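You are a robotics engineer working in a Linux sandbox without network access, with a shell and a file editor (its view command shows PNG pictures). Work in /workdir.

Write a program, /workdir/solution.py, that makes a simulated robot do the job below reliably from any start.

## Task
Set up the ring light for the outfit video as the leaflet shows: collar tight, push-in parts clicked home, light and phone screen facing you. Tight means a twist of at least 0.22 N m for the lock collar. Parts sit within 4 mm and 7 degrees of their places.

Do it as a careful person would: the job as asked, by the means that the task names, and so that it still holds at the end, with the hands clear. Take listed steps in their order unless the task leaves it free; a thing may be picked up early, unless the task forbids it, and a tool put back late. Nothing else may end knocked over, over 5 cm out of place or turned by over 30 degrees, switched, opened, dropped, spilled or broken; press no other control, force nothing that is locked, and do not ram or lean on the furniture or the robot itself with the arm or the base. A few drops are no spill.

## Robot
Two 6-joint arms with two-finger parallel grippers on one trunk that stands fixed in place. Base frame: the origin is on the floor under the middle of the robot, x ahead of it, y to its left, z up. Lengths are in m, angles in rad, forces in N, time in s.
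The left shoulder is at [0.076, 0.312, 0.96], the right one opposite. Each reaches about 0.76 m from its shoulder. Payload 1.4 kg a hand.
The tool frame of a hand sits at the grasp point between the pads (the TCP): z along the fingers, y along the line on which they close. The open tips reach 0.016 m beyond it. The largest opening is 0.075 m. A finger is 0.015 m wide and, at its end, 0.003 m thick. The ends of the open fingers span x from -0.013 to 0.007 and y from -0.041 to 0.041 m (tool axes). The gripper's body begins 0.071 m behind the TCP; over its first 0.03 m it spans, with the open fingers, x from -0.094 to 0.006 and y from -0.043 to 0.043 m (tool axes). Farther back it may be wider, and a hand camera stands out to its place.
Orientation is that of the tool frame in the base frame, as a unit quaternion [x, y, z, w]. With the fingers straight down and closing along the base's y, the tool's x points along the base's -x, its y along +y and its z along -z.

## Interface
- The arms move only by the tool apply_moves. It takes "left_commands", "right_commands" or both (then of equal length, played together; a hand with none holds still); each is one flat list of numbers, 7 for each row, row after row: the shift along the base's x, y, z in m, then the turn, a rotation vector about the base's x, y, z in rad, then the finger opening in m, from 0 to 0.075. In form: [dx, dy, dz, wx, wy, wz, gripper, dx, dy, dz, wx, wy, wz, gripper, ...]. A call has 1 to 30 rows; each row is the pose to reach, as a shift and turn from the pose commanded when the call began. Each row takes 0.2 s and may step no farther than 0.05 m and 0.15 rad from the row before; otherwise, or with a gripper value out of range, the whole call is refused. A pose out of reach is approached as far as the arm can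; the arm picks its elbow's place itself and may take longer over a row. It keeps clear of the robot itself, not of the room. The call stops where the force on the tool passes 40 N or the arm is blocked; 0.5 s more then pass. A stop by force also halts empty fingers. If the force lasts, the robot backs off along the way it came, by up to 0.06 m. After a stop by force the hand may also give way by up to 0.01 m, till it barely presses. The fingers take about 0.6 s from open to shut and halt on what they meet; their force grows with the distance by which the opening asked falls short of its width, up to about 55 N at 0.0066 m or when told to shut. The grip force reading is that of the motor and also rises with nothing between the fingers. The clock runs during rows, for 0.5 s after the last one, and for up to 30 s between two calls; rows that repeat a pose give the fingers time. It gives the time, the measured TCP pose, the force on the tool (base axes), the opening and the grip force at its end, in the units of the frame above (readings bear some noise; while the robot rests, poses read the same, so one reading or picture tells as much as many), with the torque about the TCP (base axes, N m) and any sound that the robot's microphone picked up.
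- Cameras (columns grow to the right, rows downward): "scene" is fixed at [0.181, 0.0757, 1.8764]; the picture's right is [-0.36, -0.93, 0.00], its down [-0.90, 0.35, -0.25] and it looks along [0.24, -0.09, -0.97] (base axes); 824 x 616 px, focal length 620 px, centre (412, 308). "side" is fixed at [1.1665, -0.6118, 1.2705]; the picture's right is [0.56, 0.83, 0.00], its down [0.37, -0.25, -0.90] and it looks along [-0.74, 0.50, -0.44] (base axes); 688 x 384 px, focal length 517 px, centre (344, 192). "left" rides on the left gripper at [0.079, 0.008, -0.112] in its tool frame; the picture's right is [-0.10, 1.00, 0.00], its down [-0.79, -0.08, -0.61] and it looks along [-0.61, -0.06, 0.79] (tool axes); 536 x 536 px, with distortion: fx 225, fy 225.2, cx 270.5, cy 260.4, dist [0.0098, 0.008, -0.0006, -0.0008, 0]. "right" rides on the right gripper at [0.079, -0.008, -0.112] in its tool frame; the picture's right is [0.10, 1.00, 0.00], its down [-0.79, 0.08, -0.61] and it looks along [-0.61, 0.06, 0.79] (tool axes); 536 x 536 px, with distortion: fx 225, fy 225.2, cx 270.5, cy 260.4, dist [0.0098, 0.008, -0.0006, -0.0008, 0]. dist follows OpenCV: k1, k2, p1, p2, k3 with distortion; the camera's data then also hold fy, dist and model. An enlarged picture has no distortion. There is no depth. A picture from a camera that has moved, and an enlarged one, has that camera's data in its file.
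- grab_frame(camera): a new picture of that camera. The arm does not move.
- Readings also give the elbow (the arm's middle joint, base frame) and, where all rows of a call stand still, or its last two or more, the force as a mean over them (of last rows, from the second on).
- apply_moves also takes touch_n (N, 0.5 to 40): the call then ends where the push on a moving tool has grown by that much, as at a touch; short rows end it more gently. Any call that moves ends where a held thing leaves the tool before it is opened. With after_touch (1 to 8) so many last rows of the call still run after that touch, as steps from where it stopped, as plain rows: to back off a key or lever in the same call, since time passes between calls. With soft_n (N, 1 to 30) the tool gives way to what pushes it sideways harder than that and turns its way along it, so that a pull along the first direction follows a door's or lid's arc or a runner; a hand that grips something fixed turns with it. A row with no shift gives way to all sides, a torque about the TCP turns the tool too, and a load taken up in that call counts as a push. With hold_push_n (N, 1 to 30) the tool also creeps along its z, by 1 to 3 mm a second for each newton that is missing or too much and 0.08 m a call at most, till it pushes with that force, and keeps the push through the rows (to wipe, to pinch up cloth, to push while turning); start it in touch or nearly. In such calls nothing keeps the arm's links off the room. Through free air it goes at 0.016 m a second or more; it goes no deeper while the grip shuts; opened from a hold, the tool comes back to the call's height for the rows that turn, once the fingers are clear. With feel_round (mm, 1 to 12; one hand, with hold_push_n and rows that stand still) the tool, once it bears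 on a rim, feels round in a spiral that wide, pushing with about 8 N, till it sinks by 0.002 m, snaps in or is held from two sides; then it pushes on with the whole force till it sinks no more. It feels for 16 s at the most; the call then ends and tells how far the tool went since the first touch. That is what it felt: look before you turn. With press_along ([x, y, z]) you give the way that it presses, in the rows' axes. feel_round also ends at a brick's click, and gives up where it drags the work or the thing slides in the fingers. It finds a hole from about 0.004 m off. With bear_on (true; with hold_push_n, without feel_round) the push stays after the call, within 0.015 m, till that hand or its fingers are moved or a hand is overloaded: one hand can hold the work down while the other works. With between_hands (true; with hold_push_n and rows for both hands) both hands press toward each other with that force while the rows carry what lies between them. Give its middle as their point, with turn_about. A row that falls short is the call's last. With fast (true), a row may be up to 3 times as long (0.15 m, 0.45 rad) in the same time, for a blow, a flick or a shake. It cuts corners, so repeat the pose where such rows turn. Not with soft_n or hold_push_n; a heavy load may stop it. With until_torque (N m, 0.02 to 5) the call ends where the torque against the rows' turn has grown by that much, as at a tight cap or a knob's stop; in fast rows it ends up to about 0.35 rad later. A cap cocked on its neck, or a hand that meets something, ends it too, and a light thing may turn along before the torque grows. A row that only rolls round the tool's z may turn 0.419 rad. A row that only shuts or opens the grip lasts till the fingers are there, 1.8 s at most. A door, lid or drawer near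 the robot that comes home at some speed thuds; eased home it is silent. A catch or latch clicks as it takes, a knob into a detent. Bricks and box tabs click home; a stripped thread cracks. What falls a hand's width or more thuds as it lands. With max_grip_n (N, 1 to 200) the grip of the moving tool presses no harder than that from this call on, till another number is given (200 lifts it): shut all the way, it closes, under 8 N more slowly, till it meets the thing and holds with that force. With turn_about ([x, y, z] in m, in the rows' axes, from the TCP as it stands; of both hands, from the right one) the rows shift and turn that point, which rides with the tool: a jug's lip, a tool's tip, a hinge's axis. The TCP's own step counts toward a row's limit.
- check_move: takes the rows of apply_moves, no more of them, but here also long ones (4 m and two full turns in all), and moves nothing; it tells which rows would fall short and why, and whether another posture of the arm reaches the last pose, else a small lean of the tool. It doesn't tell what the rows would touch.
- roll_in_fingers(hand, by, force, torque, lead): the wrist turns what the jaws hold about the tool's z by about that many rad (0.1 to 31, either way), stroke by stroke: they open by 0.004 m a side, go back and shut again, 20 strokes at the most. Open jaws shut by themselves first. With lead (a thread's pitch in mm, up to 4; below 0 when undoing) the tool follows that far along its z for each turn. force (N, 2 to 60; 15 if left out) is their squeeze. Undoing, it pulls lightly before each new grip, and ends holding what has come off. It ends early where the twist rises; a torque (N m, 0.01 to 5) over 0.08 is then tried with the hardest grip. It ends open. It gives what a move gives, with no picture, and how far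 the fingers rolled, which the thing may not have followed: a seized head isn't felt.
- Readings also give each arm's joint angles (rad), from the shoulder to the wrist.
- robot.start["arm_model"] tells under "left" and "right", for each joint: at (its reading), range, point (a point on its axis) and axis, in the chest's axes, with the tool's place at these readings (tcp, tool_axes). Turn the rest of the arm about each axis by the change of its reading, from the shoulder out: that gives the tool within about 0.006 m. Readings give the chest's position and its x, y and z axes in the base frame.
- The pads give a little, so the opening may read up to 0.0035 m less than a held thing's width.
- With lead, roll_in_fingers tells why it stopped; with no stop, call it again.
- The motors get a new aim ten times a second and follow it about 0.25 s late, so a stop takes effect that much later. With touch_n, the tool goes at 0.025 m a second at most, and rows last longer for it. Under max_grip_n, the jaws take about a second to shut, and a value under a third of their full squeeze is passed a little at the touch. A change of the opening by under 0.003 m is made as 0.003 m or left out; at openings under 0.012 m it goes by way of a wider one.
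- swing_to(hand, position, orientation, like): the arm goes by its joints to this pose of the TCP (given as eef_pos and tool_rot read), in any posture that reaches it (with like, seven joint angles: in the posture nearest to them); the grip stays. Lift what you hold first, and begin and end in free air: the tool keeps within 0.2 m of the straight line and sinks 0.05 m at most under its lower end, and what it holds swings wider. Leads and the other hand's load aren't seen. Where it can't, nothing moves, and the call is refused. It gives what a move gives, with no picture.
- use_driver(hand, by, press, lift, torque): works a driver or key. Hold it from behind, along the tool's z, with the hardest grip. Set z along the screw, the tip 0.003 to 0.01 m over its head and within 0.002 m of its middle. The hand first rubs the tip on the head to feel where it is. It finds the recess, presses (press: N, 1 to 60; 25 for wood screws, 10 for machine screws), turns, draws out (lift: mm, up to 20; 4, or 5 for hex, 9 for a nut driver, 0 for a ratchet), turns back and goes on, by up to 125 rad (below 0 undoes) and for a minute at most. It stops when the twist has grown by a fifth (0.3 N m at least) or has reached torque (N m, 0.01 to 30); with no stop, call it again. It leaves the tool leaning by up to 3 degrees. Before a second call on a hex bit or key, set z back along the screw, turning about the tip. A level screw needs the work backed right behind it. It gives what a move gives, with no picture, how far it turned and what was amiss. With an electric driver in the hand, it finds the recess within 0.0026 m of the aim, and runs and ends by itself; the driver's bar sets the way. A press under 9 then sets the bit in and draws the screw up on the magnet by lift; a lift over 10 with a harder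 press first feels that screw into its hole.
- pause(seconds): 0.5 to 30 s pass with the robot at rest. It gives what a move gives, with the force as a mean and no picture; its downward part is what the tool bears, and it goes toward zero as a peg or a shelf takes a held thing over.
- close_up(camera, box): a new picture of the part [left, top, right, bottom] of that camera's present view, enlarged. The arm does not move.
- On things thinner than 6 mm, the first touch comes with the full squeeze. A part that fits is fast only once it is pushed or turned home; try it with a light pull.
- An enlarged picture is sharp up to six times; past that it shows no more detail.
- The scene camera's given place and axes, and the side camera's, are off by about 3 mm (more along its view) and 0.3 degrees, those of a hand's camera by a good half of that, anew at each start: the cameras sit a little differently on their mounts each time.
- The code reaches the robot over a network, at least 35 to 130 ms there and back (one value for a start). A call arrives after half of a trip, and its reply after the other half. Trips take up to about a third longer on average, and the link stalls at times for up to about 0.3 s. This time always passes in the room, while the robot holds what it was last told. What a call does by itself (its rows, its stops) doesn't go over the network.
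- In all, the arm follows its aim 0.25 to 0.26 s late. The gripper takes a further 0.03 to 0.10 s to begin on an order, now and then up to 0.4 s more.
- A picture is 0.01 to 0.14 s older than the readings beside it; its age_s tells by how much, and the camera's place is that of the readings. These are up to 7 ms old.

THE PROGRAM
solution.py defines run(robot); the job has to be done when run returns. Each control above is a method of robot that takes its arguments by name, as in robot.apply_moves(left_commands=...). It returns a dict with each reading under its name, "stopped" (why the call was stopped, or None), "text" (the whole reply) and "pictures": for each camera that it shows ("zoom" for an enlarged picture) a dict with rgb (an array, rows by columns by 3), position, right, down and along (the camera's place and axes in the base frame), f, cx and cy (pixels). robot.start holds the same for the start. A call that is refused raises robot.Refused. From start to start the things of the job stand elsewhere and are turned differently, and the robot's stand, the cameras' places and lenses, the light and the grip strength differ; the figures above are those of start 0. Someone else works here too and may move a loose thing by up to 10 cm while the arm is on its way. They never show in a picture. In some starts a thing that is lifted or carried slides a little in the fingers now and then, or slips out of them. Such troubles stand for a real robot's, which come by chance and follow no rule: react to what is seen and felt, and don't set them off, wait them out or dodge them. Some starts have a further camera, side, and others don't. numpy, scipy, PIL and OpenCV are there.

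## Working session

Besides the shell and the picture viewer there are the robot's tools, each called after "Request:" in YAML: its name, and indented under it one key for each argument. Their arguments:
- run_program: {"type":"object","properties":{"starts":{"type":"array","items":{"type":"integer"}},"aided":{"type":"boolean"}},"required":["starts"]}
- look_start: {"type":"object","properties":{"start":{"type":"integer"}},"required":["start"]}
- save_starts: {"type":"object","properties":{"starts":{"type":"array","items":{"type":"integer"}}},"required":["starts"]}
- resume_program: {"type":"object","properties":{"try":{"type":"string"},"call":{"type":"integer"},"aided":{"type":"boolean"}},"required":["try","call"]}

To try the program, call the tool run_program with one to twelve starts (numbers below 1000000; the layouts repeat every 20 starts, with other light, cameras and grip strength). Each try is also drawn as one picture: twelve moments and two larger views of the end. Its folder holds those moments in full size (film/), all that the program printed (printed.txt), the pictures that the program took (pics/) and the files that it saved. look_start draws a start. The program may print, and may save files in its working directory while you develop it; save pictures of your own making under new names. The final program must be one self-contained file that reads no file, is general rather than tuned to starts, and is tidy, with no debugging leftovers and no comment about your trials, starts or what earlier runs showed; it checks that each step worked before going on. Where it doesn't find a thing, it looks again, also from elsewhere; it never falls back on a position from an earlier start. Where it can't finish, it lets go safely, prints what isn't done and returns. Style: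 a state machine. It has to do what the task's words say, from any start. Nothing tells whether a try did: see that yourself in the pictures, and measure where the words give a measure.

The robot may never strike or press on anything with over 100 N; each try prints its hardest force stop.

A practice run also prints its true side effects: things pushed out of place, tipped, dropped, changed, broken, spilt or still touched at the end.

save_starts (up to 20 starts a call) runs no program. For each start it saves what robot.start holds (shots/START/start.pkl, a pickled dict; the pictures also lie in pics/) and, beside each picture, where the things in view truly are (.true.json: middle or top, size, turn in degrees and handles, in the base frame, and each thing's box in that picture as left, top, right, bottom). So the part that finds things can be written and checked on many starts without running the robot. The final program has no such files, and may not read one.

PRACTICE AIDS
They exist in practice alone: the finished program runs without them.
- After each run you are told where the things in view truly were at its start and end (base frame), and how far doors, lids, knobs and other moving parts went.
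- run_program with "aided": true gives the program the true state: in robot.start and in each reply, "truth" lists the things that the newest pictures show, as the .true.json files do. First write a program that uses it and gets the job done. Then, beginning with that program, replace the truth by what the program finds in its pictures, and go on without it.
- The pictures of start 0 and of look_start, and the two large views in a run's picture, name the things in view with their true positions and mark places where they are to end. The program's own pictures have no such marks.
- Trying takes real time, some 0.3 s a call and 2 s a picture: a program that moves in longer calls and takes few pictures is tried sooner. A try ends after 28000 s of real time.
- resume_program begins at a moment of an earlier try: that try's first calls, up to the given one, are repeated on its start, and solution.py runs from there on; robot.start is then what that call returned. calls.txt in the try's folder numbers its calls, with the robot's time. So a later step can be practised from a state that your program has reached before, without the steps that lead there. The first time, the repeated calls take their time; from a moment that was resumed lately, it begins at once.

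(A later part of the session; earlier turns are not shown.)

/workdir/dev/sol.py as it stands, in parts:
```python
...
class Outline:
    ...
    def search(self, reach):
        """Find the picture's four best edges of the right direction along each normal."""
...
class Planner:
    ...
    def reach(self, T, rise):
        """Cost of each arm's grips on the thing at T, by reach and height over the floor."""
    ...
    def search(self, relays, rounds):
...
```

```bash
cd /workdir; cat dev/aid.py | head -90; grep -E "^#4(7[5-8]|8[0-3]) " runs/046_start89/log.txt | cut -c1-400; ls runs/046_start89; grep -n "def backed" -A4 src/a_math.py
```

```text
from sol import *
import pickle,time,sys,os,traceback,io
np.set_printoptions(precision=2,suppress=True,linewidth=190)
TRUE={'base':'light stand base','battery':'battery pack','remote':'shutter remote','knob':'dimmer knob','collar':'lock collar','microphone':'microphone','windshield':'microphone windshield','cradle':'phone cradle','ring':'ring light','phone':'phone','crossbar':'crossbar','board':'beige felt board','light':'ring light'}
LIVE=[None]
def log(*a):
    s=' '.join(str(x) for x in a)
    if LIVE[0] is None: print(s)
    else:
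        with open('log.txt','a') as f: f.write(f'#{LIVE[0].n} {s}\n')
class Rec:
    def __init__(s,robot,n=0):
        s.robot=robot;s.start=robot.start;s.Refused=getattr(robot,'Refused',Exception);s.n=n;s.last=robot.start;s.truth=robot.start.get('truth',[]);s.moved=robot.start;LIVE[0]=s
    def __getattr__(s,name):
        if name.startswith('__') or name=='robot': raise AttributeError(name)
        f=getattr(s.robot,name)
        def call(**kw):
            r=f(**kw);s.n+=1;s.last=r
            if r.get('truth'): s.truth=r['truth']
            if name=='close_up' and ('heard' in r['text'] or r.get('heard')): log('SAYS in picture',r.get('heard'),r['text'][-200:])
            if name!='close_up' and name!='grab_frame':
                s.moved=r
                with open('raw.txt','a') as g: g.write(f'#{s.n} {name} '+' | '.join(l for l in r['text'].split('\n') if not l.startswith(('truth','chest')))+'\n')
                extra=[l for l in r['text'].split('\n') if l and not l.startswith(('left','right','clock','chest','truth','stops so far'))]
                if extra: log('SAYS',extra)
            return r
        return call
def _names():
    N={}
    for k,v in globals().items():
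        if isinstance(v,(type,Kind,Hulls)) and getattr(v,'__module__',None)==World.__module__: N[id(v)]=k
        if isinstance(v,Kind): N[id(v.shape)]=k+'.shape'
    return N
def snap(obj,fn):
    N=_names()
    class P(pickle.Pickler):
        def persistent_id(s,o):
            if isinstance(o,Rec): return 'ROBOT'
            if isinstance(o,np.ndarray) and o.dtype=='u1' and o.ndim==3: return 'np.zeros(%s,"u1")'%(o.shape,)
            return N.get(id(o))
    os.makedirs('snap',exist_ok=True)
    with open('snap/'+fn+'.pkl','wb') as f: P(f).dump(obj)
def unsnap(fn,robot=None):
    class U(pickle.Unpickler):
        def persistent_load(s,k): return robot if k=='ROBOT' else eval(k,globals())
    return U(open(fn,'rb')).load()
def overlay(view,*fits,size=None):
    im=np.ascontiguousarray((255*(view.rgb/255.)**.7).astype('u1'))
    for f in fits:
        if isinstance(f,Outline): uv,sure=f.pixels,None
        elif f is None: continue
        else: uv,sure=view.project(apply(f.T,f.outline.points))[0],f.sure
        for i,u in enumerate(uv[::2]):
            c=(255,255,0) if sure is None else (0,255,0) if sure[2*i]>.4 else (255,0,255)
            cv2.circle(im,tuple(((u-.5)*16).astype(int)),13,c,-1,cv2.LINE_AA,4)
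    return im
def true_of(w,thing):
    c=[o for o in getattr(w.robot,'truth',[]) if o['name']==TRUE.get(thing.name.split()[-1])]
    return min(c,key=lambda o:norm(np.array(o['centre'])-thing.middle())) if c else None
_sight=World.sight;_fit=World.fit
def _f(self,view,thing):
    self.lastfit=_fit(self,view,thing);return self.lastfit
def _s(self,view,thing,*a,**k):
    n=getattr(self.robot,'n',0);tag=f'{n:04d}_{thing.name.replace(" ","_")}'
    if LIVE[0]: snap((self,thing,view.camera,view.f,view.centre),'s'+tag)
    T0=thing.pose();C0=view.camera.pose();t=time.process_time();r=_sight(self,view,thing,*a,**k);f=self.__dict__.pop('lastfit')
    o=true_of(self,thing);d=untwist(f.T@inv(T0),f.about) if f else np.zeros(6)
    log(' ',view.camera.name,thing.name,('ok ' if r else 'BAD')+(' q%.2f s%.0f n%d'%(f.quality,f.surprise,f.outline.count) if f else ''),'moved',(d[:3]*1e3).round(1),'%.1fdeg'%np.degrees(norm(d[3:])),
          *(('err',((thing.middle()-o['centre'])*1e3).round(1)) if o else ()),'cpu%.1f'%(time.process_time()-t))
    if LIVE[0]:
        os.makedirs('fit',exist_ok=True);T=view.T;view.T=C0
        im=overlay(view,*([f] if r else [Outline(view,thing.shape,T0),f]));view.T=T
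        cv2.putText(im,f'#{n} {view.camera.name} {thing.name} '+('%.2f'%f.quality if f else ''),(4,20),0,.7,(255,255,0),2);cv2.imwrite(f'fit/{tag}.jpg',im[:,:,::-1],[cv2.IMWRITE_JPEG_QUALITY,85])
    return r
World.sight=_s;World.fit=_f
_follow=Arm.follow
def _fo(self,path,opening=None,pushes=None,free=True,**o):
    before=(self.q.copy(),self.aim.copy(),self.drag.copy());r=_follow(self,path,opening,pushes,free,**o)
    if LIVE[0]:
        with open('moves.pkl','ab') as f: pickle.dump((LIVE[0].n,self.side,free and not r,*before,np.array(path),self.q.copy(),self.drag.copy()),f)
    d=difference(self.true_links(path[-1])[-1],self.pose())
    log('  move',self.side,len(path),sys._getframe(1).f_code.co_name,sys._getframe(2).f_code.co_name,'at',(self.pose()[:3,3]*1e3).round(),'short',(d[:3]*1e3).round(1),'%.1fdeg'%np.degrees(norm(d[3:])),'F',self.force.round(),'w%.1f'%(self.width*1e3),*(('push',pushes[-1][:3].round()) if pushes is not None else ()),*((o,) if o else ()));return r
Arm.follow=_fo
def chain_text(P):
    s=''
    for a,c,b in P.chain:
        k=c%len(P.grips);tl=[np.degrees(np.arccos(np.clip(-(P.poses[i]@P.grips[k])[2,2],-1,1))) for i in (a,b)]
        s+='%s%.0f>%.0f%s,'%(P.arms[c//len(P.grips)].side[0],*tl,'~%.0f'%np.degrees(P.skews[k]) if P.skews[k] else '')
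    return '%.0f/%.0f:%s'%(P.costs[P.chain[0][:2]],P.price(P.chain),s[:-1]) if P.chain else 'none'
_solve=Planner.solve
#478   move left 8 line let_go at [ 383. -142.  782.] short [-45.9 -16.1  24.6] 0.3deg F [ 1. -4.  0.] w42.8
#478 STATE inspect knob t 656.7 wall 1229
#482   move left 8 line get_clear at [ 382. -141.  780.] short [-45.9 -16.4  25.5] 0.1deg F [-0. -2. -1.] w60.7
#483 STATE survey knob t 661.7 wall 1234
calls.txt
film
film.png
fit
log.txt
moves.pkl
pics
printed.txt
raw.txt
snap
solution.py
```

```bash
cd /workdir; grep -E "^#4(7[5-8]|8[0-3]) " runs/046_start89/raw.txt | sed -E 's/right_[a-z_ ]+: [^|]*\| //g' | cut -c1-700; grep -n -A3 "^def backed" src/*.py; grep -h "SAYS" runs/046_*/log.txt | sed -E 's/^#[0-9]+ //; s/[0-9]+(\.[0-9]+)?/N/g' | cut -c1-160 | sort | uniq -c | sort -rn | head -20
```

```text
#475 swing_to clock: 653.7 | left_eef_pos: [0.3613, -0.149, 0.7907] | left_tool_rot: [0.852, 0.069, 0.505, -0.119] | left_ft_force: [0.0, -4.2, -0.9] | left_ft_torque: [0.0, 0.09, 0.01] | left_width: 0.0248 | left_grasp_force: 55.0 | left_joint angles: [1.295, 1.452, 0.0, 0.717, 1.038, 2.662, -1.644] | left_elbow: [0.1371, 0.028, 0.991] | stops so far: 2
#476 apply_moves clock: 655.1 | left_eef_pos: [0.3612, -0.1489, 0.7906] | left_tool_rot: [0.852, 0.068, 0.505, -0.119] | left_ft_force: [0.3, -1.6, 0.1] | left_mean force: [0.05, -0.46, 0.19] | left_ft_torque: [0.03, 0.0, 0.0] | left_width: 0.0428 | left_grasp_force: 0.1 | left_joint angles: [1.295, 1.454, 0.0, 0.717, 1.04, 2.662, -1.644] | left_elbow: [0.1371, 0.028, 0.991] | left joints allow a turn about the tool's z of: [0.175, -0.349] | stops so far: 2
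#477 apply_moves clock: 655.9 | left_eef_pos: [0.3603, -0.1492, 0.7902] | left_tool_rot: [0.852, 0.069, 0.505, -0.118] | left_ft_force: [0.0, 0.9, 0.8] | left_ft_torque: [-0.02, -0.04, -0.04] | left_width: 0.0428 | left_grasp_force: 0.0 | left_joint angles: [1.297, 1.454, 0.0, 0.716, 1.042, 2.662, -1.641] | left_elbow: [0.1361, 0.028, 0.991] | left hand out of reach, approached as far as the arm can: row 1 (row 1: the arm would meet the robot's body; short by 0.005 m and 0.0 rad) | left joints allow a turn about the tool's z of: [0.0, -0.349] | stops so far: 2
#478 swing_to clock: 656.7 | left_eef_pos: [0.3609, -0.149, 0.7906] | left_tool_rot: [0.852, 0.07, 0.506, -0.117] | left_ft_force: [0.8, -4.0, 0.1] | left_ft_torque: [0.01, 0.03, 0.01] | left_width: 0.0428 | left_grasp_force: 0.1 | left_joint angles: [1.295, 1.452, 0.0, 0.717, 1.038, 2.662, -1.642] | left_elbow: [0.1369, 0.0281, 0.991] | stops so far: 2
#480 apply_moves clock: 658.6 | left_eef_pos: [0.3606, -0.1479, 0.7891] | left_tool_rot: [0.852, 0.068, 0.505, -0.12] | left_ft_force: [-0.1, -3.7, -1.4] | left_mean force: [0.22, -2.94, -0.84] | left_ft_torque: [0.03, 0.01, 0.02] | left_width: 0.0607 | left_grasp_force: 0.1 | left_joint angles: [1.297, 1.452, 0.0, 0.724, 1.038, 2.662, -1.641] | left_elbow: [0.1369, 0.0281, 0.991] | left joints allow a turn about the tool's z of: [0.0, -0.349] | stops so far: 2
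#481 apply_moves clock: 659.4 | left_eef_pos: [0.3602, -0.1481, 0.7889] | left_tool_rot: [0.852, 0.068, 0.505, -0.119] | left_ft_force: [0.1, -2.7, -0.6] | left_ft_torque: [0.04, -0.01, -0.01] | left_width: 0.0607 | left_grasp_force: 0.1 | left_joint angles: [1.297, 1.454, 0.0, 0.724, 1.038, 2.662, -1.641] | left_elbow: [0.1359, 0.0281, 0.9909] | left hand out of reach, approached as far as the arm can: row 1 (row 1: the arm would meet the robot's body; short by 0.007 m and 0.017 rad) | left joints allow a turn about the tool's z of: [0.0, -0.349] | stops so far: 2
#482 swing_to clock: 660.3 | left_eef_pos: [0.3606, -0.1479, 0.789] | left_tool_rot: [0.852, 0.068, 0.505, -0.12] | left_ft_force: [-0.3, -2.2, -0.6] | left_ft_torque: [0.02, -0.01, 0.02] | left_width: 0.0607 | left_grasp_force: 0.0 | left_joint angles: [1.297, 1.452, 0.0, 0.724, 1.038, 2.662, -1.642] | left_elbow: [0.1372, 0.0279, 0.991] | stops so far: 2
#483 apply_moves clock: 661.7 | left_eef_pos: [0.3606, -0.1478, 0.7889] | left_tool_rot: [0.852, 0.068, 0.505, -0.12] | left_ft_force: [0.7, -0.8, -0.2] | left_mean force: [0.29, -0.92, -0.11] | left_ft_torque: [0.03, 0.0, 0.01] | left_width: 0.0607 | left_grasp_force: 0.1 | left_joint angles: [1.297, 1.454, 0.0, 0.724, 1.038, 2.662, -1.642] | left_elbow: [0.1372, 0.0279, 0.991] | right joints allow a turn about the tool's z of: [2.269, -2.269] | stops so far: 2
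src/f_plan.py:13:def backed(tool, distance):
src/f_plan.py-14-    return tool @ shift(-distance * UP)
src/f_plan.py-15-
src/f_plan.py-16-
     83 SAYS ['heard: snap']
     12 SAYS ['stopped in row N (right hand): the torque grew by the amount asked; the commanded pose is now the measured one']
      8 SAYS ['stopped in row N (right hand): the arm was blocked; the commanded pose is now the measured one']
      3 SAYS ['stopped in row N (right hand): the force on the tool passed its limit at N N (the readings are from after the stop); the commanded pose is now the measur
      1 SAYS ['stopped in row N (left hand): the force on the tool passed its limit at N N (the readings are from after the stop); the commanded pose is now the measure
      1 SAYS ['stopped in row N (left hand): the arm was blocked; the commanded pose is now the measured one']
      1 SAYS ['heard: snap', 'stopped in row N (right hand): the force on the tool passed its limit at N N (the readings are from after the stop); the commanded pose is
      1 SAYS ['heard: pop, thud']
```

```bash
cd /workdir; grep -c "out of reach" runs/04[0-6]_*/raw.txt runs/03[0-9]_*/raw.txt 2>/dev/null | grep -v ":0"; grep -h "out of reach" runs/0[2-4]*/raw.txt | python3 -c "
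import sys,re
for l in sys.stdin:
    m=re.search(r'(left|right) hand out of reach[^|]*',l); s=m.group(1)
    a=re.search(s+r'_joint angles: (\[[^\]]*\])',l).group(1); e=re.search(s+r'_elbow: (\[[^\]]*\])',l).group(1)
    print(l.split()[0],s,a,e,m.group(0)[58:170])
" | head -50; grep -n -A22 "^def strain" src/*.py; grep -n "STAND\b" src/*.py
```

```text
runs/046_start89/raw.txt:4
runs/032_start21/raw.txt:11
runs/034_start21/raw.txt:1
runs/037_start28/raw.txt:15
#850 left [0.445, 0.967, 0.0, 0.513, 1.367, 1.173, 1.909] [0.2739, 0.1979, 1.1101] row 1 (row 1: joint 4 at its end (1 is at the shoulder); short by 0.005 m and 0.035 rad) 
#851 left [0.445, 0.86, 0.0, 0.607, 1.41, 1.176, 1.909] [0.259, 0.2051, 1.132] row 2 (row 2: joint 4 at its end (1 is at the shoulder); short by 0.013 m and 0.052 rad) 
#781 right [0.22, 0.234, 0.0, 2.609, -0.354, 1.723, 0.209] [0.1391, -0.2821, 1.2171]  row 2 (row 2: the arm would meet the robot's body; short by 0.007 m and 0.017 rad) 
#782 right [0.222, 0.239, 0.0, 2.609, -0.354, 1.724, 0.209] [0.1412, -0.282, 1.2161]  row 1 (row 1: the arm would meet the robot's body; short by 0.01 m and 0.035 rad) 
#783 right [0.222, 0.241, 0.0, 2.609, -0.354, 1.724, 0.209] [0.1412, -0.282, 1.2161]  row 1 (row 1: the arm would meet the robot's body; short by 0.003 m and 0.017 rad) 
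#738 right [0.293, 0.276, 0.0, 2.417, -0.061, 1.724, 0.237] [0.148, -0.2729, 1.2142]  row 2 (row 2: the arm would meet the robot's body; short by 0.009 m and 0.035 rad) 
#740 right [0.293, 0.276, 0.0, 2.417, -0.061, 1.724, 0.237] [0.148, -0.2729, 1.2142]  row 1 (row 1: the arm would meet the robot's body; short by 0.021 m and 0.07 rad) 
#741 right [0.293, 0.276, 0.0, 2.417, -0.061, 1.724, 0.237] [0.148, -0.2729, 1.2142]  row 1 (row 1: the arm would meet the robot's body; short by 0.021 m and 0.07 rad) 
#743 right [0.293, 0.276, 0.0, 2.417, -0.061, 1.724, 0.237] [0.148, -0.2729, 1.2142]  row 1 (row 1: the arm would meet the robot's body; short by 0.019 m and 0.07 rad) 
#744 right [0.293, 0.276, 0.0, 2.417, -0.061, 1.724, 0.237] [0.148, -0.2729, 1.2142]  row 1 (row 1: the arm would meet the robot's body; short by 0.04 m and 0.14 rad) 
#746 right [0.293, 0.276, 0.0, 2.417, -0.061, 1.724, 0.237] [0.148, -0.2729, 1.2142]  row 1 (row 1: the arm would meet the robot's body; short by 0.02 m and 0.07 rad) 
#747 right [0.293, 0.276, 0.0, 2.417, -0.061, 1.724, 0.237] [0.148, -0.2729, 1.2142]  row 1 (row 1: the arm would meet the robot's body; short by 0.028 m and 0.105 rad) 
#749 right [0.293, 0.274, 0.0, 2.417, -0.061, 1.724, 0.237] [0.148, -0.2729, 1.2142]  row 1 (row 1: the arm would meet the robot's body; short by 0.021 m and 0.07 rad) 
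#750 right [0.293, 0.274, 0.0, 2.417, -0.061, 1.724, 0.237] [0.148, -0.2729, 1.2142]  row 1 (row 1: the arm would meet the robot's body; short by 0.041 m and 0.14 rad) 
#753 right [0.295, 0.276, 0.0, 2.417, -0.061, 1.723, 0.237] [0.1479, -0.2729, 1.2139]  row 1 (row 1: the arm would meet the robot's body; short by 0.015 m and 0.052 rad) 
#754 right [0.293, 0.344, 0.0, 2.494, 0.147, 1.723, 0.237] [0.1639, -0.2678, 1.209]  row 1 (row 1: the arm would meet the robot's body; short by 0.007 m and 0.0 rad) 
#734 right [0.298, 0.272, 0.0, 2.421, -0.07, 1.719, 0.243] [0.1471, -0.2729, 1.214]  row 2 (row 2: the arm would meet the robot's body; short by 0.012 m and 0.035 rad) 
#225 right [0.628, 0.168, 0.0, 2.471, 0.185, 1.761, 0.597] [0.1119, -0.262, 1.2202]  row 1 (row 1: the arm would meet the robot's body; short by 0.003 m and 0.0 rad) 
#228 right [0.628, 0.175, 0.0, 2.471, 0.173, 1.759, 0.597] [0.1131, -0.2608, 1.2201]  row 2 (row 2: the arm would meet the robot's body; short by 0.008 m and 0.0 rad) 
#230 right [0.625, 0.176, 0.0, 2.471, 0.171, 1.759, 0.597] [0.1141, -0.261, 1.2199]  row 1 (row 1: the arm would meet the robot's body; short by 0.025 m and 0.017 rad) 
#232 right [0.627, 0.176, 0.0, 2.471, 0.169, 1.759, 0.597] [0.1139, -0.261, 1.22]  row 1 (row 1: the arm would meet the robot's body; short by 0.025 m and 0.017 rad) 
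#234 right [0.627, 0.176, 0.0, 2.471, 0.166, 1.759, 0.597] [0.1139, -0.261, 1.22]  row 1 (row 1: the arm would meet the robot's body; short by 0.025 m and 0.017 rad) 
#254 right [0.62, 0.188, 0.0, 2.457, 0.188, 1.763, 0.597] [0.116, -0.2599, 1.219]  row 2 (row 2: the arm would meet the robot's body; short by 0.007 m and 0.017 rad) 
#257 right [0.62, 0.199, 0.0, 2.457, 0.178, 1.765, 0.597] [0.1191, -0.258, 1.2191]  row 2 (row 2: the arm would meet the robot's body; short by 0.01 m and 0.0 rad) 
#259 right [0.621, 0.197, 0.0, 2.457, 0.178, 1.765, 0.597] [0.118, -0.258, 1.2191]  row 1 (row 1: the arm would meet the robot's body; short by 0.025 m and 0.017 rad) 
#261 right [0.621, 0.197, 0.0, 2.457, 0.178, 1.765, 0.597] [0.118, -0.258, 1.2191]  row 1 (row 1: the arm would meet the robot's body; short by 0.023 m and 0.017 rad) 
#263 right [0.62, 0.199, 0.0, 2.457, 0.178, 1.765, 0.597] [0.119, -0.2579, 1.219]  row 1 (row 1: the arm would meet the robot's body; short by 0.023 m and 0.017 rad) 
#283 right [0.628, 0.178, 0.0, 2.461, 0.209, 1.768, 0.607] [0.1142, -0.261, 1.2201]  row 2 (row 2: the arm would meet the robot's body; short by 0.007 m and 0.017 rad) 
#286 right [0.627, 0.183, 0.0, 2.461, 0.197, 1.766, 0.607] [0.1152, -0.2599, 1.22]  row 2 (row 2: the arm would meet the robot's body; short by 0.009 m and 0.0 rad) 
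#288 right [0.627, 0.188, 0.0, 2.461, 0.192, 1.766, 0.607] [0.1162, -0.259, 1.2189]  row 1 (row 1: the arm would meet the robot's body; short by 0.024 m and 0.0 rad) 
#290 right [0.627, 0.188, 0.0, 2.461, 0.19, 1.766, 0.607] [0.1162, -0.259, 1.2189]  row 1 (row 1: the arm would meet the robot's body; short by 0.023 m and 0.0 rad) 
#292 right [0.627, 0.188, 0.0, 2.461, 0.188, 1.766, 0.607] [0.1162, -0.259, 1.2189]  row 1 (row 1: the arm would meet the robot's body; short by 0.025 m and 0.0 rad) 
#466 left [1.297, 1.457, 0.0, 0.693, 1.052, 2.646, -1.648] [0.1359, 0.0279, 0.9898] row 1 (row 1: the arm would meet the robot's body; short by 0.018 m and 0.035 rad) 
#471 left [1.297, 1.457, 0.0, 0.702, 1.049, 2.651, -1.646] [0.1359, 0.028, 0.99] row 1 (row 1: the arm would meet the robot's body; short by 0.019 m and 0.035 rad) 
#477 left [1.297, 1.454, 0.0, 0.716, 1.042, 2.662, -1.641] [0.1361, 0.028, 0.991] row 1 (row 1: the arm would meet the robot's body; short by 0.005 m and 0.0 rad) 
#481 left [1.297, 1.454, 0.0, 0.724, 1.038, 2.662, -1.641] [0.1359, 0.0281, 0.9909] row 1 (row 1: the arm would meet the robot's body; short by 0.007 m and 0.017 rad) 
src/a_math.py:162:def strain(q):
src/a_math.py-163-    """Cost of a posture: it grows toward the joints' limits and the stretched elbow, and is endless at them."""
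src/a_math.py-164-    room = np.minimum(q - LOWEST, HIGHEST - q)
src/a_math.py-165-    cost = ((np.maximum(.3 - room, 0) / .2) ** 2).sum(-1) + (np.maximum(1. - q[..., 2], 0) / .25) ** 2
src/a_math.py-166-    cost += (np.maximum(.65 - q[..., 2], 0) / .08) ** 2 + .1 * q[..., 5] ** 2 + .3 * q[..., 4] ** 4
src/a_math.py-167-    return np.where((room.min(-1) > .04) & (q[..., 2] > .42), cost, np.inf)
src/b_shapes.py:197:STAND = Hulls(box((130, 178), (-440, 440), (-176, -96)))
src/e_scene.py:23:        self.fixtures = [STAND.cloud + robot.start['chest position']]
```

```bash
cd /workdir; cat src/f_plan.py; sed -n 140,262p src/i_slide.py
```

```text
# ---------------------------------------------------------------------------------------------------------------------
# Choosing grips

STAND_OFF = .055
LIFT = .035
RELAY_COST = 6.
AWKWARD = 8.
GRAZE = -.003
SKEWS = np.radians([0, -16, 16, -32, 32])
NO_POINTS = np.zeros((0, 3))


def backed(tool, distance):
    return tool @ shift(-distance * UP)


def jaw_room(width):
    return min(width + (.018 if width > .01 else .028), OPEN)


def resting(world, shape, T):
    """The poses T, raised or lowered onto the floor, or for the crossbar onto its two low rests."""
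    points = apply(T, shape.cloud)
    local = apply(inv(world.board.pose()), points)[..., None, :2] / MM
    on_rest = (abs(local - np.array(RESTS)[:, :2]) < REST_SIZE[:2]).all(-1).any(-1) & (shape is CROSSBAR.shape)
    return raised(T, (world.floor(points, 0) + REST_SIZE[2] * MM * on_rest - points[..., 2]).max(-1))


def free_places(world, thing, ups, yaws, count, keep_out=NO_POINTS):
    """For each way of lying, a few roomy poses on the board within easy reach, with their costs."""
    board, half, cell = world.board.pose(), BOARD.shape.high[:2], .004
    points = apply(inv(board), np.r_[world.obstacles(without=[thing]), keep_out])
    lowest, overhang = (.007, .045) if thing.kind is CROSSBAR else (.003, -.012)
    points = points[(points[:, 2] > lowest) & (points[:, 2] < .15) & (abs(points[:, :2]) < half + .08).all(1), :2]

    def cells(xy):
        return tuple(np.moveaxis(((xy + half + .08) / cell).astype(int), -1, 0))

    free = np.ones(np.add(cells(half + .08), 1), 'u1')
    free[cells(points)] = 0
    room = cv2.distanceTransform(free, cv2.DIST_L2, 5) * cell
    spots = np.stack(np.meshgrid(np.arange(-.42, .421, .01), np.arange(-.14, .141, .01), 0), -1).reshape(-1, 3)
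    placed = apply(board, spots)
    reach = np.min([norm(placed[:, :2] - arm.shoulder[:2]) for arm in world.arms], 0)
    remoteness = 15 * (abs(reach - .4) - .03).clip(0) + norm(placed - thing.middle())
    poses, costs = [], []
    for up, yaw in itertools.product(ups, yaws):
        T = turn(2, yaw) @ upright(up) @ shift(-thing.shape.middle)
        outline = np.unique((apply(T, thing.shape.cloud)[:, :2] / .008).round(), axis=0) * .008
        inside = np.flatnonzero((np.maximum(-spots[:, :2] - outline.min(0), spots[:, :2] + outline.max(0)) < half + overhang).all(1))
        gaps = room[cells(spots[inside, None, :2] + outline)].min(1)
        prices = np.where(gaps > .011, remoteness[inside] + .05 / gaps.clip(.001, .05) - 1, np.inf)
        for _ in range(count):
            if np.isfinite(prices).any():
                spot = spots[inside[prices.argmin()]]
                poses.append(resting(world, thing.shape, board @ shift(spot) @ T))
                costs.append(prices.min())
                prices[norm(spots[inside] - spot) < .07] = np.inf
    return np.reshape(poses, (-1, 4, 4)), np.array(costs)


def makeshift_grips(thing, arms):
    """Grips within reach that sit higher on the thing, or are skewed about the vertical so that the pads' edges take it."""
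    T, (grips, widths, costs, _) = thing.pose(), thing.kind.grips
    tools, cloud = T @ grips, apply(T, thing.shape.cloud)
    pads = shift(tools[:, :3, 3] + .008 * tools[:, :3, 2])
    for skew, lift in list(itertools.product(SKEWS, (0, .004)))[1:]:
        turned = raised(pads @ turn(2, skew) @ inv(pads) @ tools, lift)
        reached = np.any([np.isfinite(strain(arm.solve(turned))) for arm in arms], 0)
        for k in np.flatnonzero(reached & (abs(tools[:, 2, 1]) < .3) & (tools[:, 2, 2] < -.3)):
            x, y, z = apply(inv(turned[k]), cloud).T
            between = y[(z < .015) & (x < .005) & (x > z - .023)]
            if len(between) > 6 and widths[k] - .001 < np.ptp(between) < OPEN - .01:
                tool = turned[k] @ shift([0, (between.min() + between.max()) / 2, 0])
                if hand_hulls(jaw_room(np.ptp(between))).gap(tool, cloud, .005) > .0035:
                    yield inv(T) @ tool, np.ptp(between), costs[k] + 2 + 12 * abs(skew) + 300 * lift, True, skew


@dataclass
class Leg:
    """One pick and place: the arm, its tool's pose in the thing's frame, and which goal or stopover the thing goes to."""
    arm: Arm
    grip: np.ndarray
    width: float
    skew: float = 0.
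    goal: int = 0
    stopover: np.ndarray = None


class Planner:
    """Finds the cheapest chain of grips that takes a thing to one of the goal poses; clearances are checked lazily."""

    def __init__(self, world, thing, goals, rise=LIFT, goal_costs=0., seating=False, tilt_cost=1.5, makeshift=False, without=None):
        self.world, self.thing, self.tilt_cost, self.goals, self.chain = world, thing, tilt_cost, len(goals), []
        if not len(goals):
            raise Setback(f'there is no room for the {thing.name}')
        held = isinstance(thing.parent, Arm)
        self.arms = [thing.parent] if held else world.arms
        offers = [(inv(thing.local), thing.parent.width, 0., False, 0.)] if held else self.offers(makeshift)
        self.grips, self.widths, self.grip_costs, rough, self.skews = map(np.array, zip(*offers))
        self.cloud = world.obstacles(without=[thing, without])
        self.poses, self.rises = [thing.pose(), *goals], [LIFT] + [rise] * len(goals)
        self.costs = np.array([self.reach(T, height) for T, height in zip(self.poses, self.rises)])
        self.costs[1:] += np.reshape(goal_costs, (-1, 1)) + np.tile(np.where(rough & seating, np.inf, 0), len(self.arms))
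        self.checked = set()
        if held:
            self.costs[0], self.checked = 0, {(0, 0)}

    def offers(self, makeshift):
        """The grips to choose from, each with its width, cost, roughness and skew."""
        thing = self.thing
        nearer = min(self.arms, key=lambda arm: norm(arm.shoulder - thing.middle()))
        thing.spin_toward(UP if abs(thing.pose()[2, 2]) < .97 else thing.middle() - nearer.shoulder)
        found = [(*offer, 0.) for offer in zip(*thing.kind.grips)]
        return found + list(makeshift_grips(thing, self.arms)) if makeshift else found

    def reach(self, T, rise):
        """Cost of each arm's grips on the thing at T, by reach and height over the floor."""
        tools = T @ self.grips
        costs = np.full((len(self.arms), len(tools)), np.inf, 'f4')
        useful = np.flatnonzero(tools[:, 2, 2] < .25)
        lowest = (tools[useful, 2, :3] @ hand_hulls(self.widths.min()).corners.T).min(1) + tools[useful, 2, 3]
        useful = useful[lowest > self.world.floor(T[:3, 3]) + GRAZE - BOARD_HEIGHT * (T is self.poses[0])]
        for row, arm in zip(costs, self.arms):
            cost = strain(arm.solve(tools[useful]))
            k = useful[np.isfinite(cost)]
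            nearby = np.maximum(strain(arm.solve(backed(tools[k], STAND_OFF))), strain(arm.solve(raised(tools[k], rise))))
            row[k] = cost[np.isfinite(cost)] + .3 * nearby + self.grip_costs[k] / 2 + self.tilt_cost * (1 + tools[k, 2, 2])
            row[k] += self.world.snag_costs(tools[k])
        return costs.ravel()

    def check(self, place, choice):
        """Add the cost of poor clearance to a grip at a place."""
        if (place, choice) in self.checked:
            return
        self.checked.add((place, choice))
        arm, k = self.arms[choice // len(self.grips)], choice % len(self.grips)
        tool, rise = self.poses[place] @ self.grips[k], self.rises[place]
        gap = self.world.gap([(hand_hulls(self.widths[k] + slack), tool) for slack in (0, .008)], self.cloud, .012)
        for T in (tool, backed(tool, STAND_OFF / 2), backed(tool, STAND_OFF), raised(tool, rise / 2), raised(tool, rise)):
            if gap < GRAZE:
                break
            pieces = arm.body(arm.true_links(arm.solve(T)), jaw_room(self.widths[k]))
            gap = min(gap, self.world.floor_gap(pieces) + .005, *(hulls.gap(at, self.cloud, .012) for hulls, at in pieces))
        self.costs[place, choice] += np.interp(gap, (GRAZE, .001, .002, .004, .007, .012), (30, 9, 4, 1.5, .5, 0), left=np.inf)

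    def add_stopovers(self, poses, costs):
        self.poses += list(poses)
        self.rises += [LIFT] * len(poses)
        self.costs = np.concatenate([self.costs] + [[self.reach(T, LIFT) + cost / 2] for T, cost in zip(poses, costs)])

    def cheapest(self, relays):
        """The cheapest chain by present costs, as (from, grip, to) legs."""
        goals, stops = self.costs[1:1 + self.goals], self.costs[1 + self.goals:]
        onward, offers = [goals.min(0)], [None]
        for _ in range(relays):
            offers.append((stops + onward[-1]).min(1, keepdims=True) + RELAY_COST)
            onward.append(np.minimum(onward[0], (stops + offers[-1]).min(0)))
        chain, place = [], 0
        for depth in range(relays, -1, -1):
            choice = (self.costs[place] + onward[depth]).argmin()
            if not np.isfinite(self.costs[place, choice] + onward[depth][choice]):
                return []
            if onward[depth][choice] == onward[0][choice]:
                return chain + [(place, choice, 1 + goals[:, choice].argmin())]
            chain.append((place, choice, 1 + self.goals + (stops[:, choice] + offers[depth][:, 0]).argmin()))
            place = chain[-1][2]

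    def price(self, chain):
        return sum(self.costs[a, k] + self.costs[b, k] + RELAY_COST for a, k, b in chain) - RELAY_COST if chain else np.inf

    def search(self, relays, rounds):
        best = []
        for n in range(rounds):
            chain = self.cheapest(relays)
            if self.price(best) <= self.price(chain) + .1 + .004 * n:
                break
            for a, choice, b in chain:
                self.check(a, choice)
                self.check(b, choice)
            best = min(best, chain, key=self.price)
        return best

    def solve(self, stopovers=None):
        """Find the best chain and return its price; stopovers gives the poses where the thing may be set down on its way."""
        self.chain = self.search(0, 1500)
        if stopovers and self.price(self.chain) > RELAY_COST + 6:
            poses, costs = stopovers()
            if len(poses):
                for choice in np.flatnonzero(np.isfinite(self.costs[0])):
                    self.check(0, choice)
                self.add_stopovers(poses, costs)
                self.chain = min(self.chain, self.search(2, 400), key=self.price) or self.search(4, 600)
        return self.price(self.chain)

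    def awkward(self):
        """Whether the chain's first pick is a poor one."""
        return not self.chain or self.costs[self.chain[0][:2]] > AWKWARD

    def leg(self):
        """The first leg of the best chain."""
        if not self.chain and not np.isfinite(self.solve()):
            raise Setback(f'no grip reaches the {self.thing.name}')
        _, choice, place = self.chain[0]
        arm, k = self.arms[choice // len(self.grips)], choice % len(self.grips)
        return Leg(arm, self.grips[k], self.widths[k], self.skews[k], place - 1, self.poses[place] if len(self.chain) > 1 else None)
        raise Setback('the base is hemmed in')
    return course_through(*best[2]), list(itertools.compress(others, best[1]))


def teeters(world, thing):
    """Whether a thing lies so near an edge that a jolt to the board might tip it or roll it off."""
    if thing.parent or thing.moves > 2:
        return False
    T, half = inv(world.board.pose()) @ thing.pose(), BOARD.shape.high[:2]
    middle = apply(T, thing.shape.middle)[:2]
    if thing.kind is CROSSBAR:
        return middle[1] < -.14 and T[2, :3] @ thing.kind.lying(T) < .99
    rolls = thing.kind.round and abs(T[2, 2]) < .3
    return rolls and (abs(middle) < half).all() and (abs(middle) + .012 * abs(T[1::-1, 2]) > half).any()


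def slide_grip(world, base, course):
    """The arm and grip that take the base farthest along its course, and how many places of it they cover."""
    grips, widths, costs, _ = base.kind.grips
    spanning = (costs == 0) & (-.78 < grips[:, 2, 2]) & (grips[:, 2, 2] < -.3)
    grips, widths = grips[spanning] @ shift(.006 * UP), widths[spanning]
    tools = on_board(world, course)[:, None] @ grips
    cloud, offers = world.obstacles(without=[thing for thing in world.things if thing is base or thing.rides_on(base)]), []
    for arm in world.arms:
        strains = strain(arm.solve(tools))
        strains[0] = np.maximum(strains[0], strain(arm.solve(backed(tools[0], STAND_OFF))))
        covered = np.logical_and.accumulate(strains < 4.5)
        for k in np.flatnonzero(covered[1]):
            count = covered[:, k].sum()
            cost = strains[:count, k].mean() + world.snag_costs(tools[0, k]) - count - 8 * (count == len(course))
            offers.append((cost, arm, k, count))
    found = []
    for cost, arm, k, count in sorted(offers, key=lambda offer: offer[0]):
        if found and cost > min(offer[0] for offer in found):
            break

        def clear(T, opening=widths[k]):
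            return world.gap(arm.body(arm.true_links(arm.solve(T)), opening), cloud) > .012

        if clear(backed(tools[0, k], STAND_OFF), OPEN):
            cut = next((n for n in range(count) if not clear(tools[n, k])), count)
            while cut > 1 and not (np.isfinite(strain(arm.solve(backed(tools[cut - 1, k], STAND_OFF))))
                                   and clear(backed(tools[cut - 1, k], STAND_OFF), OPEN)):
                cut -= 1
            if cut > 1:
                found.append((cost + count - cut + 8 * (cut < count == len(course)), Leg(arm, grips[k], widths[k]), cut))
    if not found:
        raise Setback('no grip can slide the base')
    return min(found, key=lambda offer: offer[0])[1:]


def drag(hands, base, leg, places, lag):
    """Drag the gripped base through a few places, leading it by its friction and its lag. Returns whether it went freely."""
    world, arm = hands.world, leg.arm
    ways = np.diff(places, axis=0)[[*range(len(places) - 1), -1]]
    aims = on_board(world, np.r_[places[1:], places[-1:]] + np.outer(np.linspace(0, 1, len(places) + 1)[1:] ** .5, lag))
    pushes = [wrench(world.board.pose()[:3, :2] @ way[:2], T[:3, 3], way[2] * FRICTION_RADIUS * UP)
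              for T, way in zip(aims, unit(ways * [1, 1, FRICTION_RADIUS]) * SLIDE_FRICTION)]
    path = arm.solve(aims @ leg.grip)
    free = np.isfinite(strain(path)).all() and not arm.follow(path, pushes=pushes, free=False)
    base.loosen([4, 4, 4], [3, 3, 8], about=arm.pose()[:3, 3])
    hands.check_hold(arm)
    return free


def lift_in(hands, base, leg, course):
    """Bring caught feet back onto the board: lift that end of the gripped base, harder till it rises, then draw it inward."""
    arm = leg.arm
    start, end = arm.pose(), FEET[feet_across(course[0]) > FELT_EDGE].mean(0)
    way = np.diff(on_board(hands.world, course[[0, -1]])[:, :3, 3], axis=0)[0]
    upward = wrench(UP, apply(base.pose(), .4 * end))
    lead = difference(arm.tool(arm.q + arm.give(arm.q, upward) - arm.give(arm.q, NO_WRENCH)), arm.tool(arm.q))

    def heave(lift, shares):
        path = arm.solve(shift(np.outer(shares, way)) @ raised(start, END_LIFT))
        led = min(lift, LONGEST_LIFT_LEAD / norm(lead[:3]))
        pushes = [led * upward + wrench(3 * share * unit(way), start[:3, 3]) for share in shares]
        arm.follow(path, pushes=pushes, free=False, hold_push_n=lift, press_along=[0, 0, 1])
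        log('LIFT', lift, led, (arm.pose() - start)[:3, 3] * 1e3, way * 1e3, arm.force, arm.torque)

    for lift in END_LIFTS:
        heave(lift, np.zeros(10))
        if (arm.pose() - start)[2, 3] > END_LIFT:
            break
    heave(lift, np.r_[np.zeros(6), np.linspace(0, 1, 9), 1])
    arm.slacken(arm.solve(raised(arm.pose(), (start - arm.pose())[2, 3])))
    base.loosen([4, 4, 4], [3, 3, 8], about=arm.pose()[:3, 3])
    hands.check_hold(arm)


def drag_along(hands, base, leg, course):
    """Take the gripped base along the course, a stretch at a time, for as long as it follows the hand."""
    world, arm = hands.world, leg.arm
    parts, lag = np.array_split(np.arange(1, len(course)), -(-len(course) // 5)), np.zeros(3)
    for part in parts + [parts[-1][-1:]] * 2:
        if not drag(hands, base, leg, course[part[0] - 1:part[-1] + 1], lag):
            break
        place = board_place(world, base.pose())
        miss = course[part[-1]] - place
        miss[2] = (miss[2] + PI) % (2 * PI) - PI
        slipped = abs(arm.width - arm.held_width) > .0035 or (arm.pose() - base.pose() @ leg.grip)[2, 3] > .009
        log('SLIDE miss', miss * 1e3, 'tilt', base.pose()[:3, 2], 'z', base.pose()[2, 3], slipped)
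        arrived = part[-1] == len(course) - 1 and norm(miss[:2]) < .008 and abs(miss[2]) < .03
        if arrived or slipped or caught(place) or norm(miss[:2]) > .025 or abs(miss[2]) > .3:
            break
        lag = (lag + .7 * miss).clip([-.02, -.02, -.12], [.02, .02, .12])


def slide(hands, base, course):
    """Move the base as far along its course as one grip allows, and see where it and the board are then."""
    world = hands.world
    leg, count = slide_grip(world, base, course)
    hands.grip(base, leg)
    (lift_in if caught(course[0]) else drag_along)(hands, base, leg, course[:count])
    hands.let_go(leg.arm)
    base.put(on_board(world, board_place(world, base.pose())), [6, 6, .7], [.4, .4, 3])
    for thing in world.things:
        if thing.known and not thing.parent and thing not in (base, world.leaflet):
            thing.loosen([4, 4, 0], [0, 0, .4])
    if not world.look(leg.arm.camera, base):
        raise Setback('the base is not where it was slid to')
    world.park(leg.arm)
    world.board.known = look_at_board(world, world.scene)
```

```bash
cd /workdir; cat > /tmp/s2.py <<'E'
import glob,re,numpy as np,collections
P=[]
for f in glob.glob('/workdir/runs/0[2-4]*/raw.txt'):
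    for l in open(f):
        for s in('left','right'):
            m=re.search(s+r'_joint angles: (\[[^\]]*\]).*?'+s+r'_elbow: (\[[^\]]*\])',l)
            if m:
                a=eval(m.group(1));e=eval(m.group(2));P.append([a[0],a[1],a[3],*e,s=='left',(s+' hand out of reach') in l,int(f.split('/')[-2].split('start')[1])])
P=np.array(P);print(len(P))
np.set_printoptions(precision=2,suppress=True,linewidth=200)
for lo in np.arange(.8,1.7,.1):
    m=(P[:,0]>lo)&(P[:,0]<=lo+.1)
    if m.any():
        k=P[m][P[m][:,1].argmax()];print('a0 %.1f'%lo,m.sum(),'max a1',k,'starts',len(set(P[m][:,-1])), 'n(a1>1.1)',(P[m][:,1]>1.1).sum())
for lo in np.arange(-1.7,-.8,.1):
    m=(P[:,0]>lo)&(P[:,0]<=lo+.1)
    if m.any():
        k=P[m][P[m][:,1].argmax()];print('a0 %.1f'%lo,m.sum(),'max a1',k)
E
python /tmp/s2.py; sed -n 105,167p src/a_math.py; sed -n 185,200p src/b_shapes.py
```

```text
57470
a0 0.8 769 max a1 [ 0.85  1.36  0.66  0.24  0.09  1.02  1.    0.   57.  ] starts 41 n(a1>1.1) 46
a0 0.9 594 max a1 [ 0.98  1.31  0.72  0.21 -0.07  1.03  0.    0.   30.  ] starts 37 n(a1>1.1) 53
a0 1.0 101 max a1 [ 1.02  1.25  0.88  0.2  -0.07  1.04  0.    0.   48.  ] starts 30 n(a1>1.1) 17
a0 1.1 42 max a1 [ 1.19  1.36  0.52  0.16 -0.04  1.01  0.    0.   21.  ] starts 11 n(a1>1.1) 19
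a0 1.2 32 max a1 [ 1.3   1.46  0.69  0.14  0.03  0.99  1.    1.   89.  ] starts 2 n(a1>1.1) 32
a0 -1.4 1251 max a1 [-1.33 -0.54  1.77  0.03  0.19  1.19  1.    0.   88.  ]
a0 -1.3 4 max a1 [-1.21 -0.47  1.74  0.02 -0.21  1.2   0.    0.   22.  ]
a0 -1.2 1754 max a1 [-1.13 -0.43  1.67  0.02 -0.22  1.2   0.    0.   67.  ]
a0 -1.1 14 max a1 [-1.09  0.9   1.14  0.16 -0.5   1.13  0.    0.   97.  ]
a0 -1.0 10865 max a1 [-0.9   0.82  1.89  0.19 -0.47  1.14  0.    0.   21.  ]
a0 -0.9 42 max a1 [-0.85  0.83  1.61  0.2  -0.46  1.14  0.    0.   41.  ]
    side = unit(cross(up, UP)) if abs(up[2]) < .999 else np.array([1., 0, 0])
    return twist(np.r_[ORIGIN, side * np.arccos(np.clip(up[2], -1, 1))])


def heading(T):
    return np.arctan2(T[..., 1, 0], T[..., 0, 0])


# ---------------------------------------------------------------------------------------------------------------------
# Arm kinematics

JOINT_AXES = (2, 1, 1, 1, 0, 2)
JOINT_PLACES = shift(np.array([[0, 0, 0], [20, 0, 0], [0, 0, 264], [-60, 0, 245], [0, 0, 74], [0, 0, 35.3]]) * MM)
TOOL_PLACE = shift([.044, 0, .131])
LOWEST = np.array([-2.58, -1.535, .035, -1.535, -1.535, -2.059])
HIGHEST = np.array([2.58, 2.059, 3.054, 1.535, 1.535, 2.059])
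COMPLIANCE = np.array([.0125, .014, .0132, .105, .105, .1])
DEAD_BAND = np.array([3., 15., 6.5, 6., 7., 5.]) * MM
STICK_SLIP = np.array([1.7, 3.5, 4., 3.5, 2., 2.]) * MM


def link_poses(shoulder, q):
    """Poses of the six links and of the tool."""
    poses = [shoulder]
    for k, axis in enumerate(JOINT_AXES):
        poses.append(poses[-1] @ JOINT_PLACES[k] @ turn(axis, q[..., k]))
    return poses[1:] + [poses[-1] @ TOOL_PLACE]


def joint_twists(shoulder, q):
    """Columns: the tool's twist about the origin for each joint."""
    links = link_poses(shoulder, q)
    axes = np.stack([T[..., :3, axis] for T, axis in zip(links, JOINT_AXES)], -2)
    places = np.stack([T[..., :3, 3] for T in links[:6]], -2)
    return np.swapaxes(np.concatenate([cross(places, axes), axes], -1), -1, -2)


def joint_angles(shoulder, T):
    """Joint angles that give the tool these poses; past its reach the elbow's angle comes out under its limit."""
    x, z, wrist = (v @ shoulder[:3, :3] for v in (T[..., :3, 0], T[..., :3, 2], T[..., :3, 3] - shoulder[:3, 3]))
    wrist = wrist - .044 * x - .1663 * z
    q1 = np.arctan2(wrist[..., 1], wrist[..., 0])
    c, s = np.cos(q1), np.sin(q1)
    (x_out, x_side), (z_out, z_side) = ((c * v[..., 0] + s * v[..., 1], c * v[..., 1] - s * v[..., 0]) for v in (x, z))
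    q5 = -np.arcsin(np.clip(z_side, -1, 1))
    pitch = (np.arctan2(z_out, z[..., 2]) + 1) % (2 * PI) - 1
    c, s = np.cos(pitch), np.sin(pitch)
    q6 = np.arctan2(np.cos(q5) * x_side + np.sin(q5) * (s * x_out + c * x[..., 2]), c * x_out - s * x[..., 2])
    out, up = np.hypot(wrist[..., 0], wrist[..., 1]) - .02 - .074 * s, wrist[..., 2] - .074 * c
    upper, fore = .264, np.hypot(.06, .245)
    cosine = (out ** 2 + up ** 2 - upper ** 2 - fore ** 2) / (2 * upper * fore)
    bend = np.where(cosine < 1, np.arccos(np.clip(cosine, -1, 1)), -1.)
    q2 = np.arctan2(out, up) - np.arctan2(fore * np.sin(bend), upper + fore * np.cos(bend))
    q3 = bend + np.arctan2(.06, .245)
    return np.stack([q1, q2, q3, pitch - q2 - q3, q5, q6], -1)


def strain(q):
    """Cost of a posture: it grows toward the joints' limits and the stretched elbow, and is endless at them."""
    room = np.minimum(q - LOWEST, HIGHEST - q)
    cost = ((np.maximum(.3 - room, 0) / .2) ** 2).sum(-1) + (np.maximum(1. - q[..., 2], 0) / .25) ** 2
    cost += (np.maximum(.65 - q[..., 2], 0) / .08) ** 2 + .1 * q[..., 5] ** 2 + .3 * q[..., 4] ** 4
    return np.where((room.min(-1) > .04) & (q[..., 2] > .42), cost, np.inf)

# ---------------------------------------------------------------------------------------------------------------------
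# The robot's own body

BLADE = np.array([(x, y, z) for z, back, thick in ((16.5, -8, 3.2), (-40, -62, 15)) for x in (6, back) for y in (0, thick)])
FINGER = (BLADE * MM, box((-66, 6), (0, 22), (-67, -40)), box((-101, -66), (0, 22), (-67, -47)))
PALM = (box((-96, 7), (-46, 46), (-91, -67)), rod(2, (-195, -91), (-44, 0), 30), box((-95, -70), (-14, 14), (-115, -91)))
CAMERA_STALK = box((-15, 72), (-12, 12), (-125, -113))
CAMERA_CASE = np.array([(x, y, z) for x, z in ((68, -120), (86, -102), (104, -120), (86, -138)) for y in (-21, 21)]) * MM
LIMBS = {1: Hulls(box((-36, 36), (-38, 38), (30, 295))),
         2: Hulls(box((-92, -28), (-36, 36), (40, 275))),
         3: Hulls(rod(0, (-100, 0), (0, 74), 35), box((-85, 35), (-36, 36), (-30, 45)))}
STAND = Hulls(box((130, 178), (-440, 440), (-176, -96)))
_hands = {}
```

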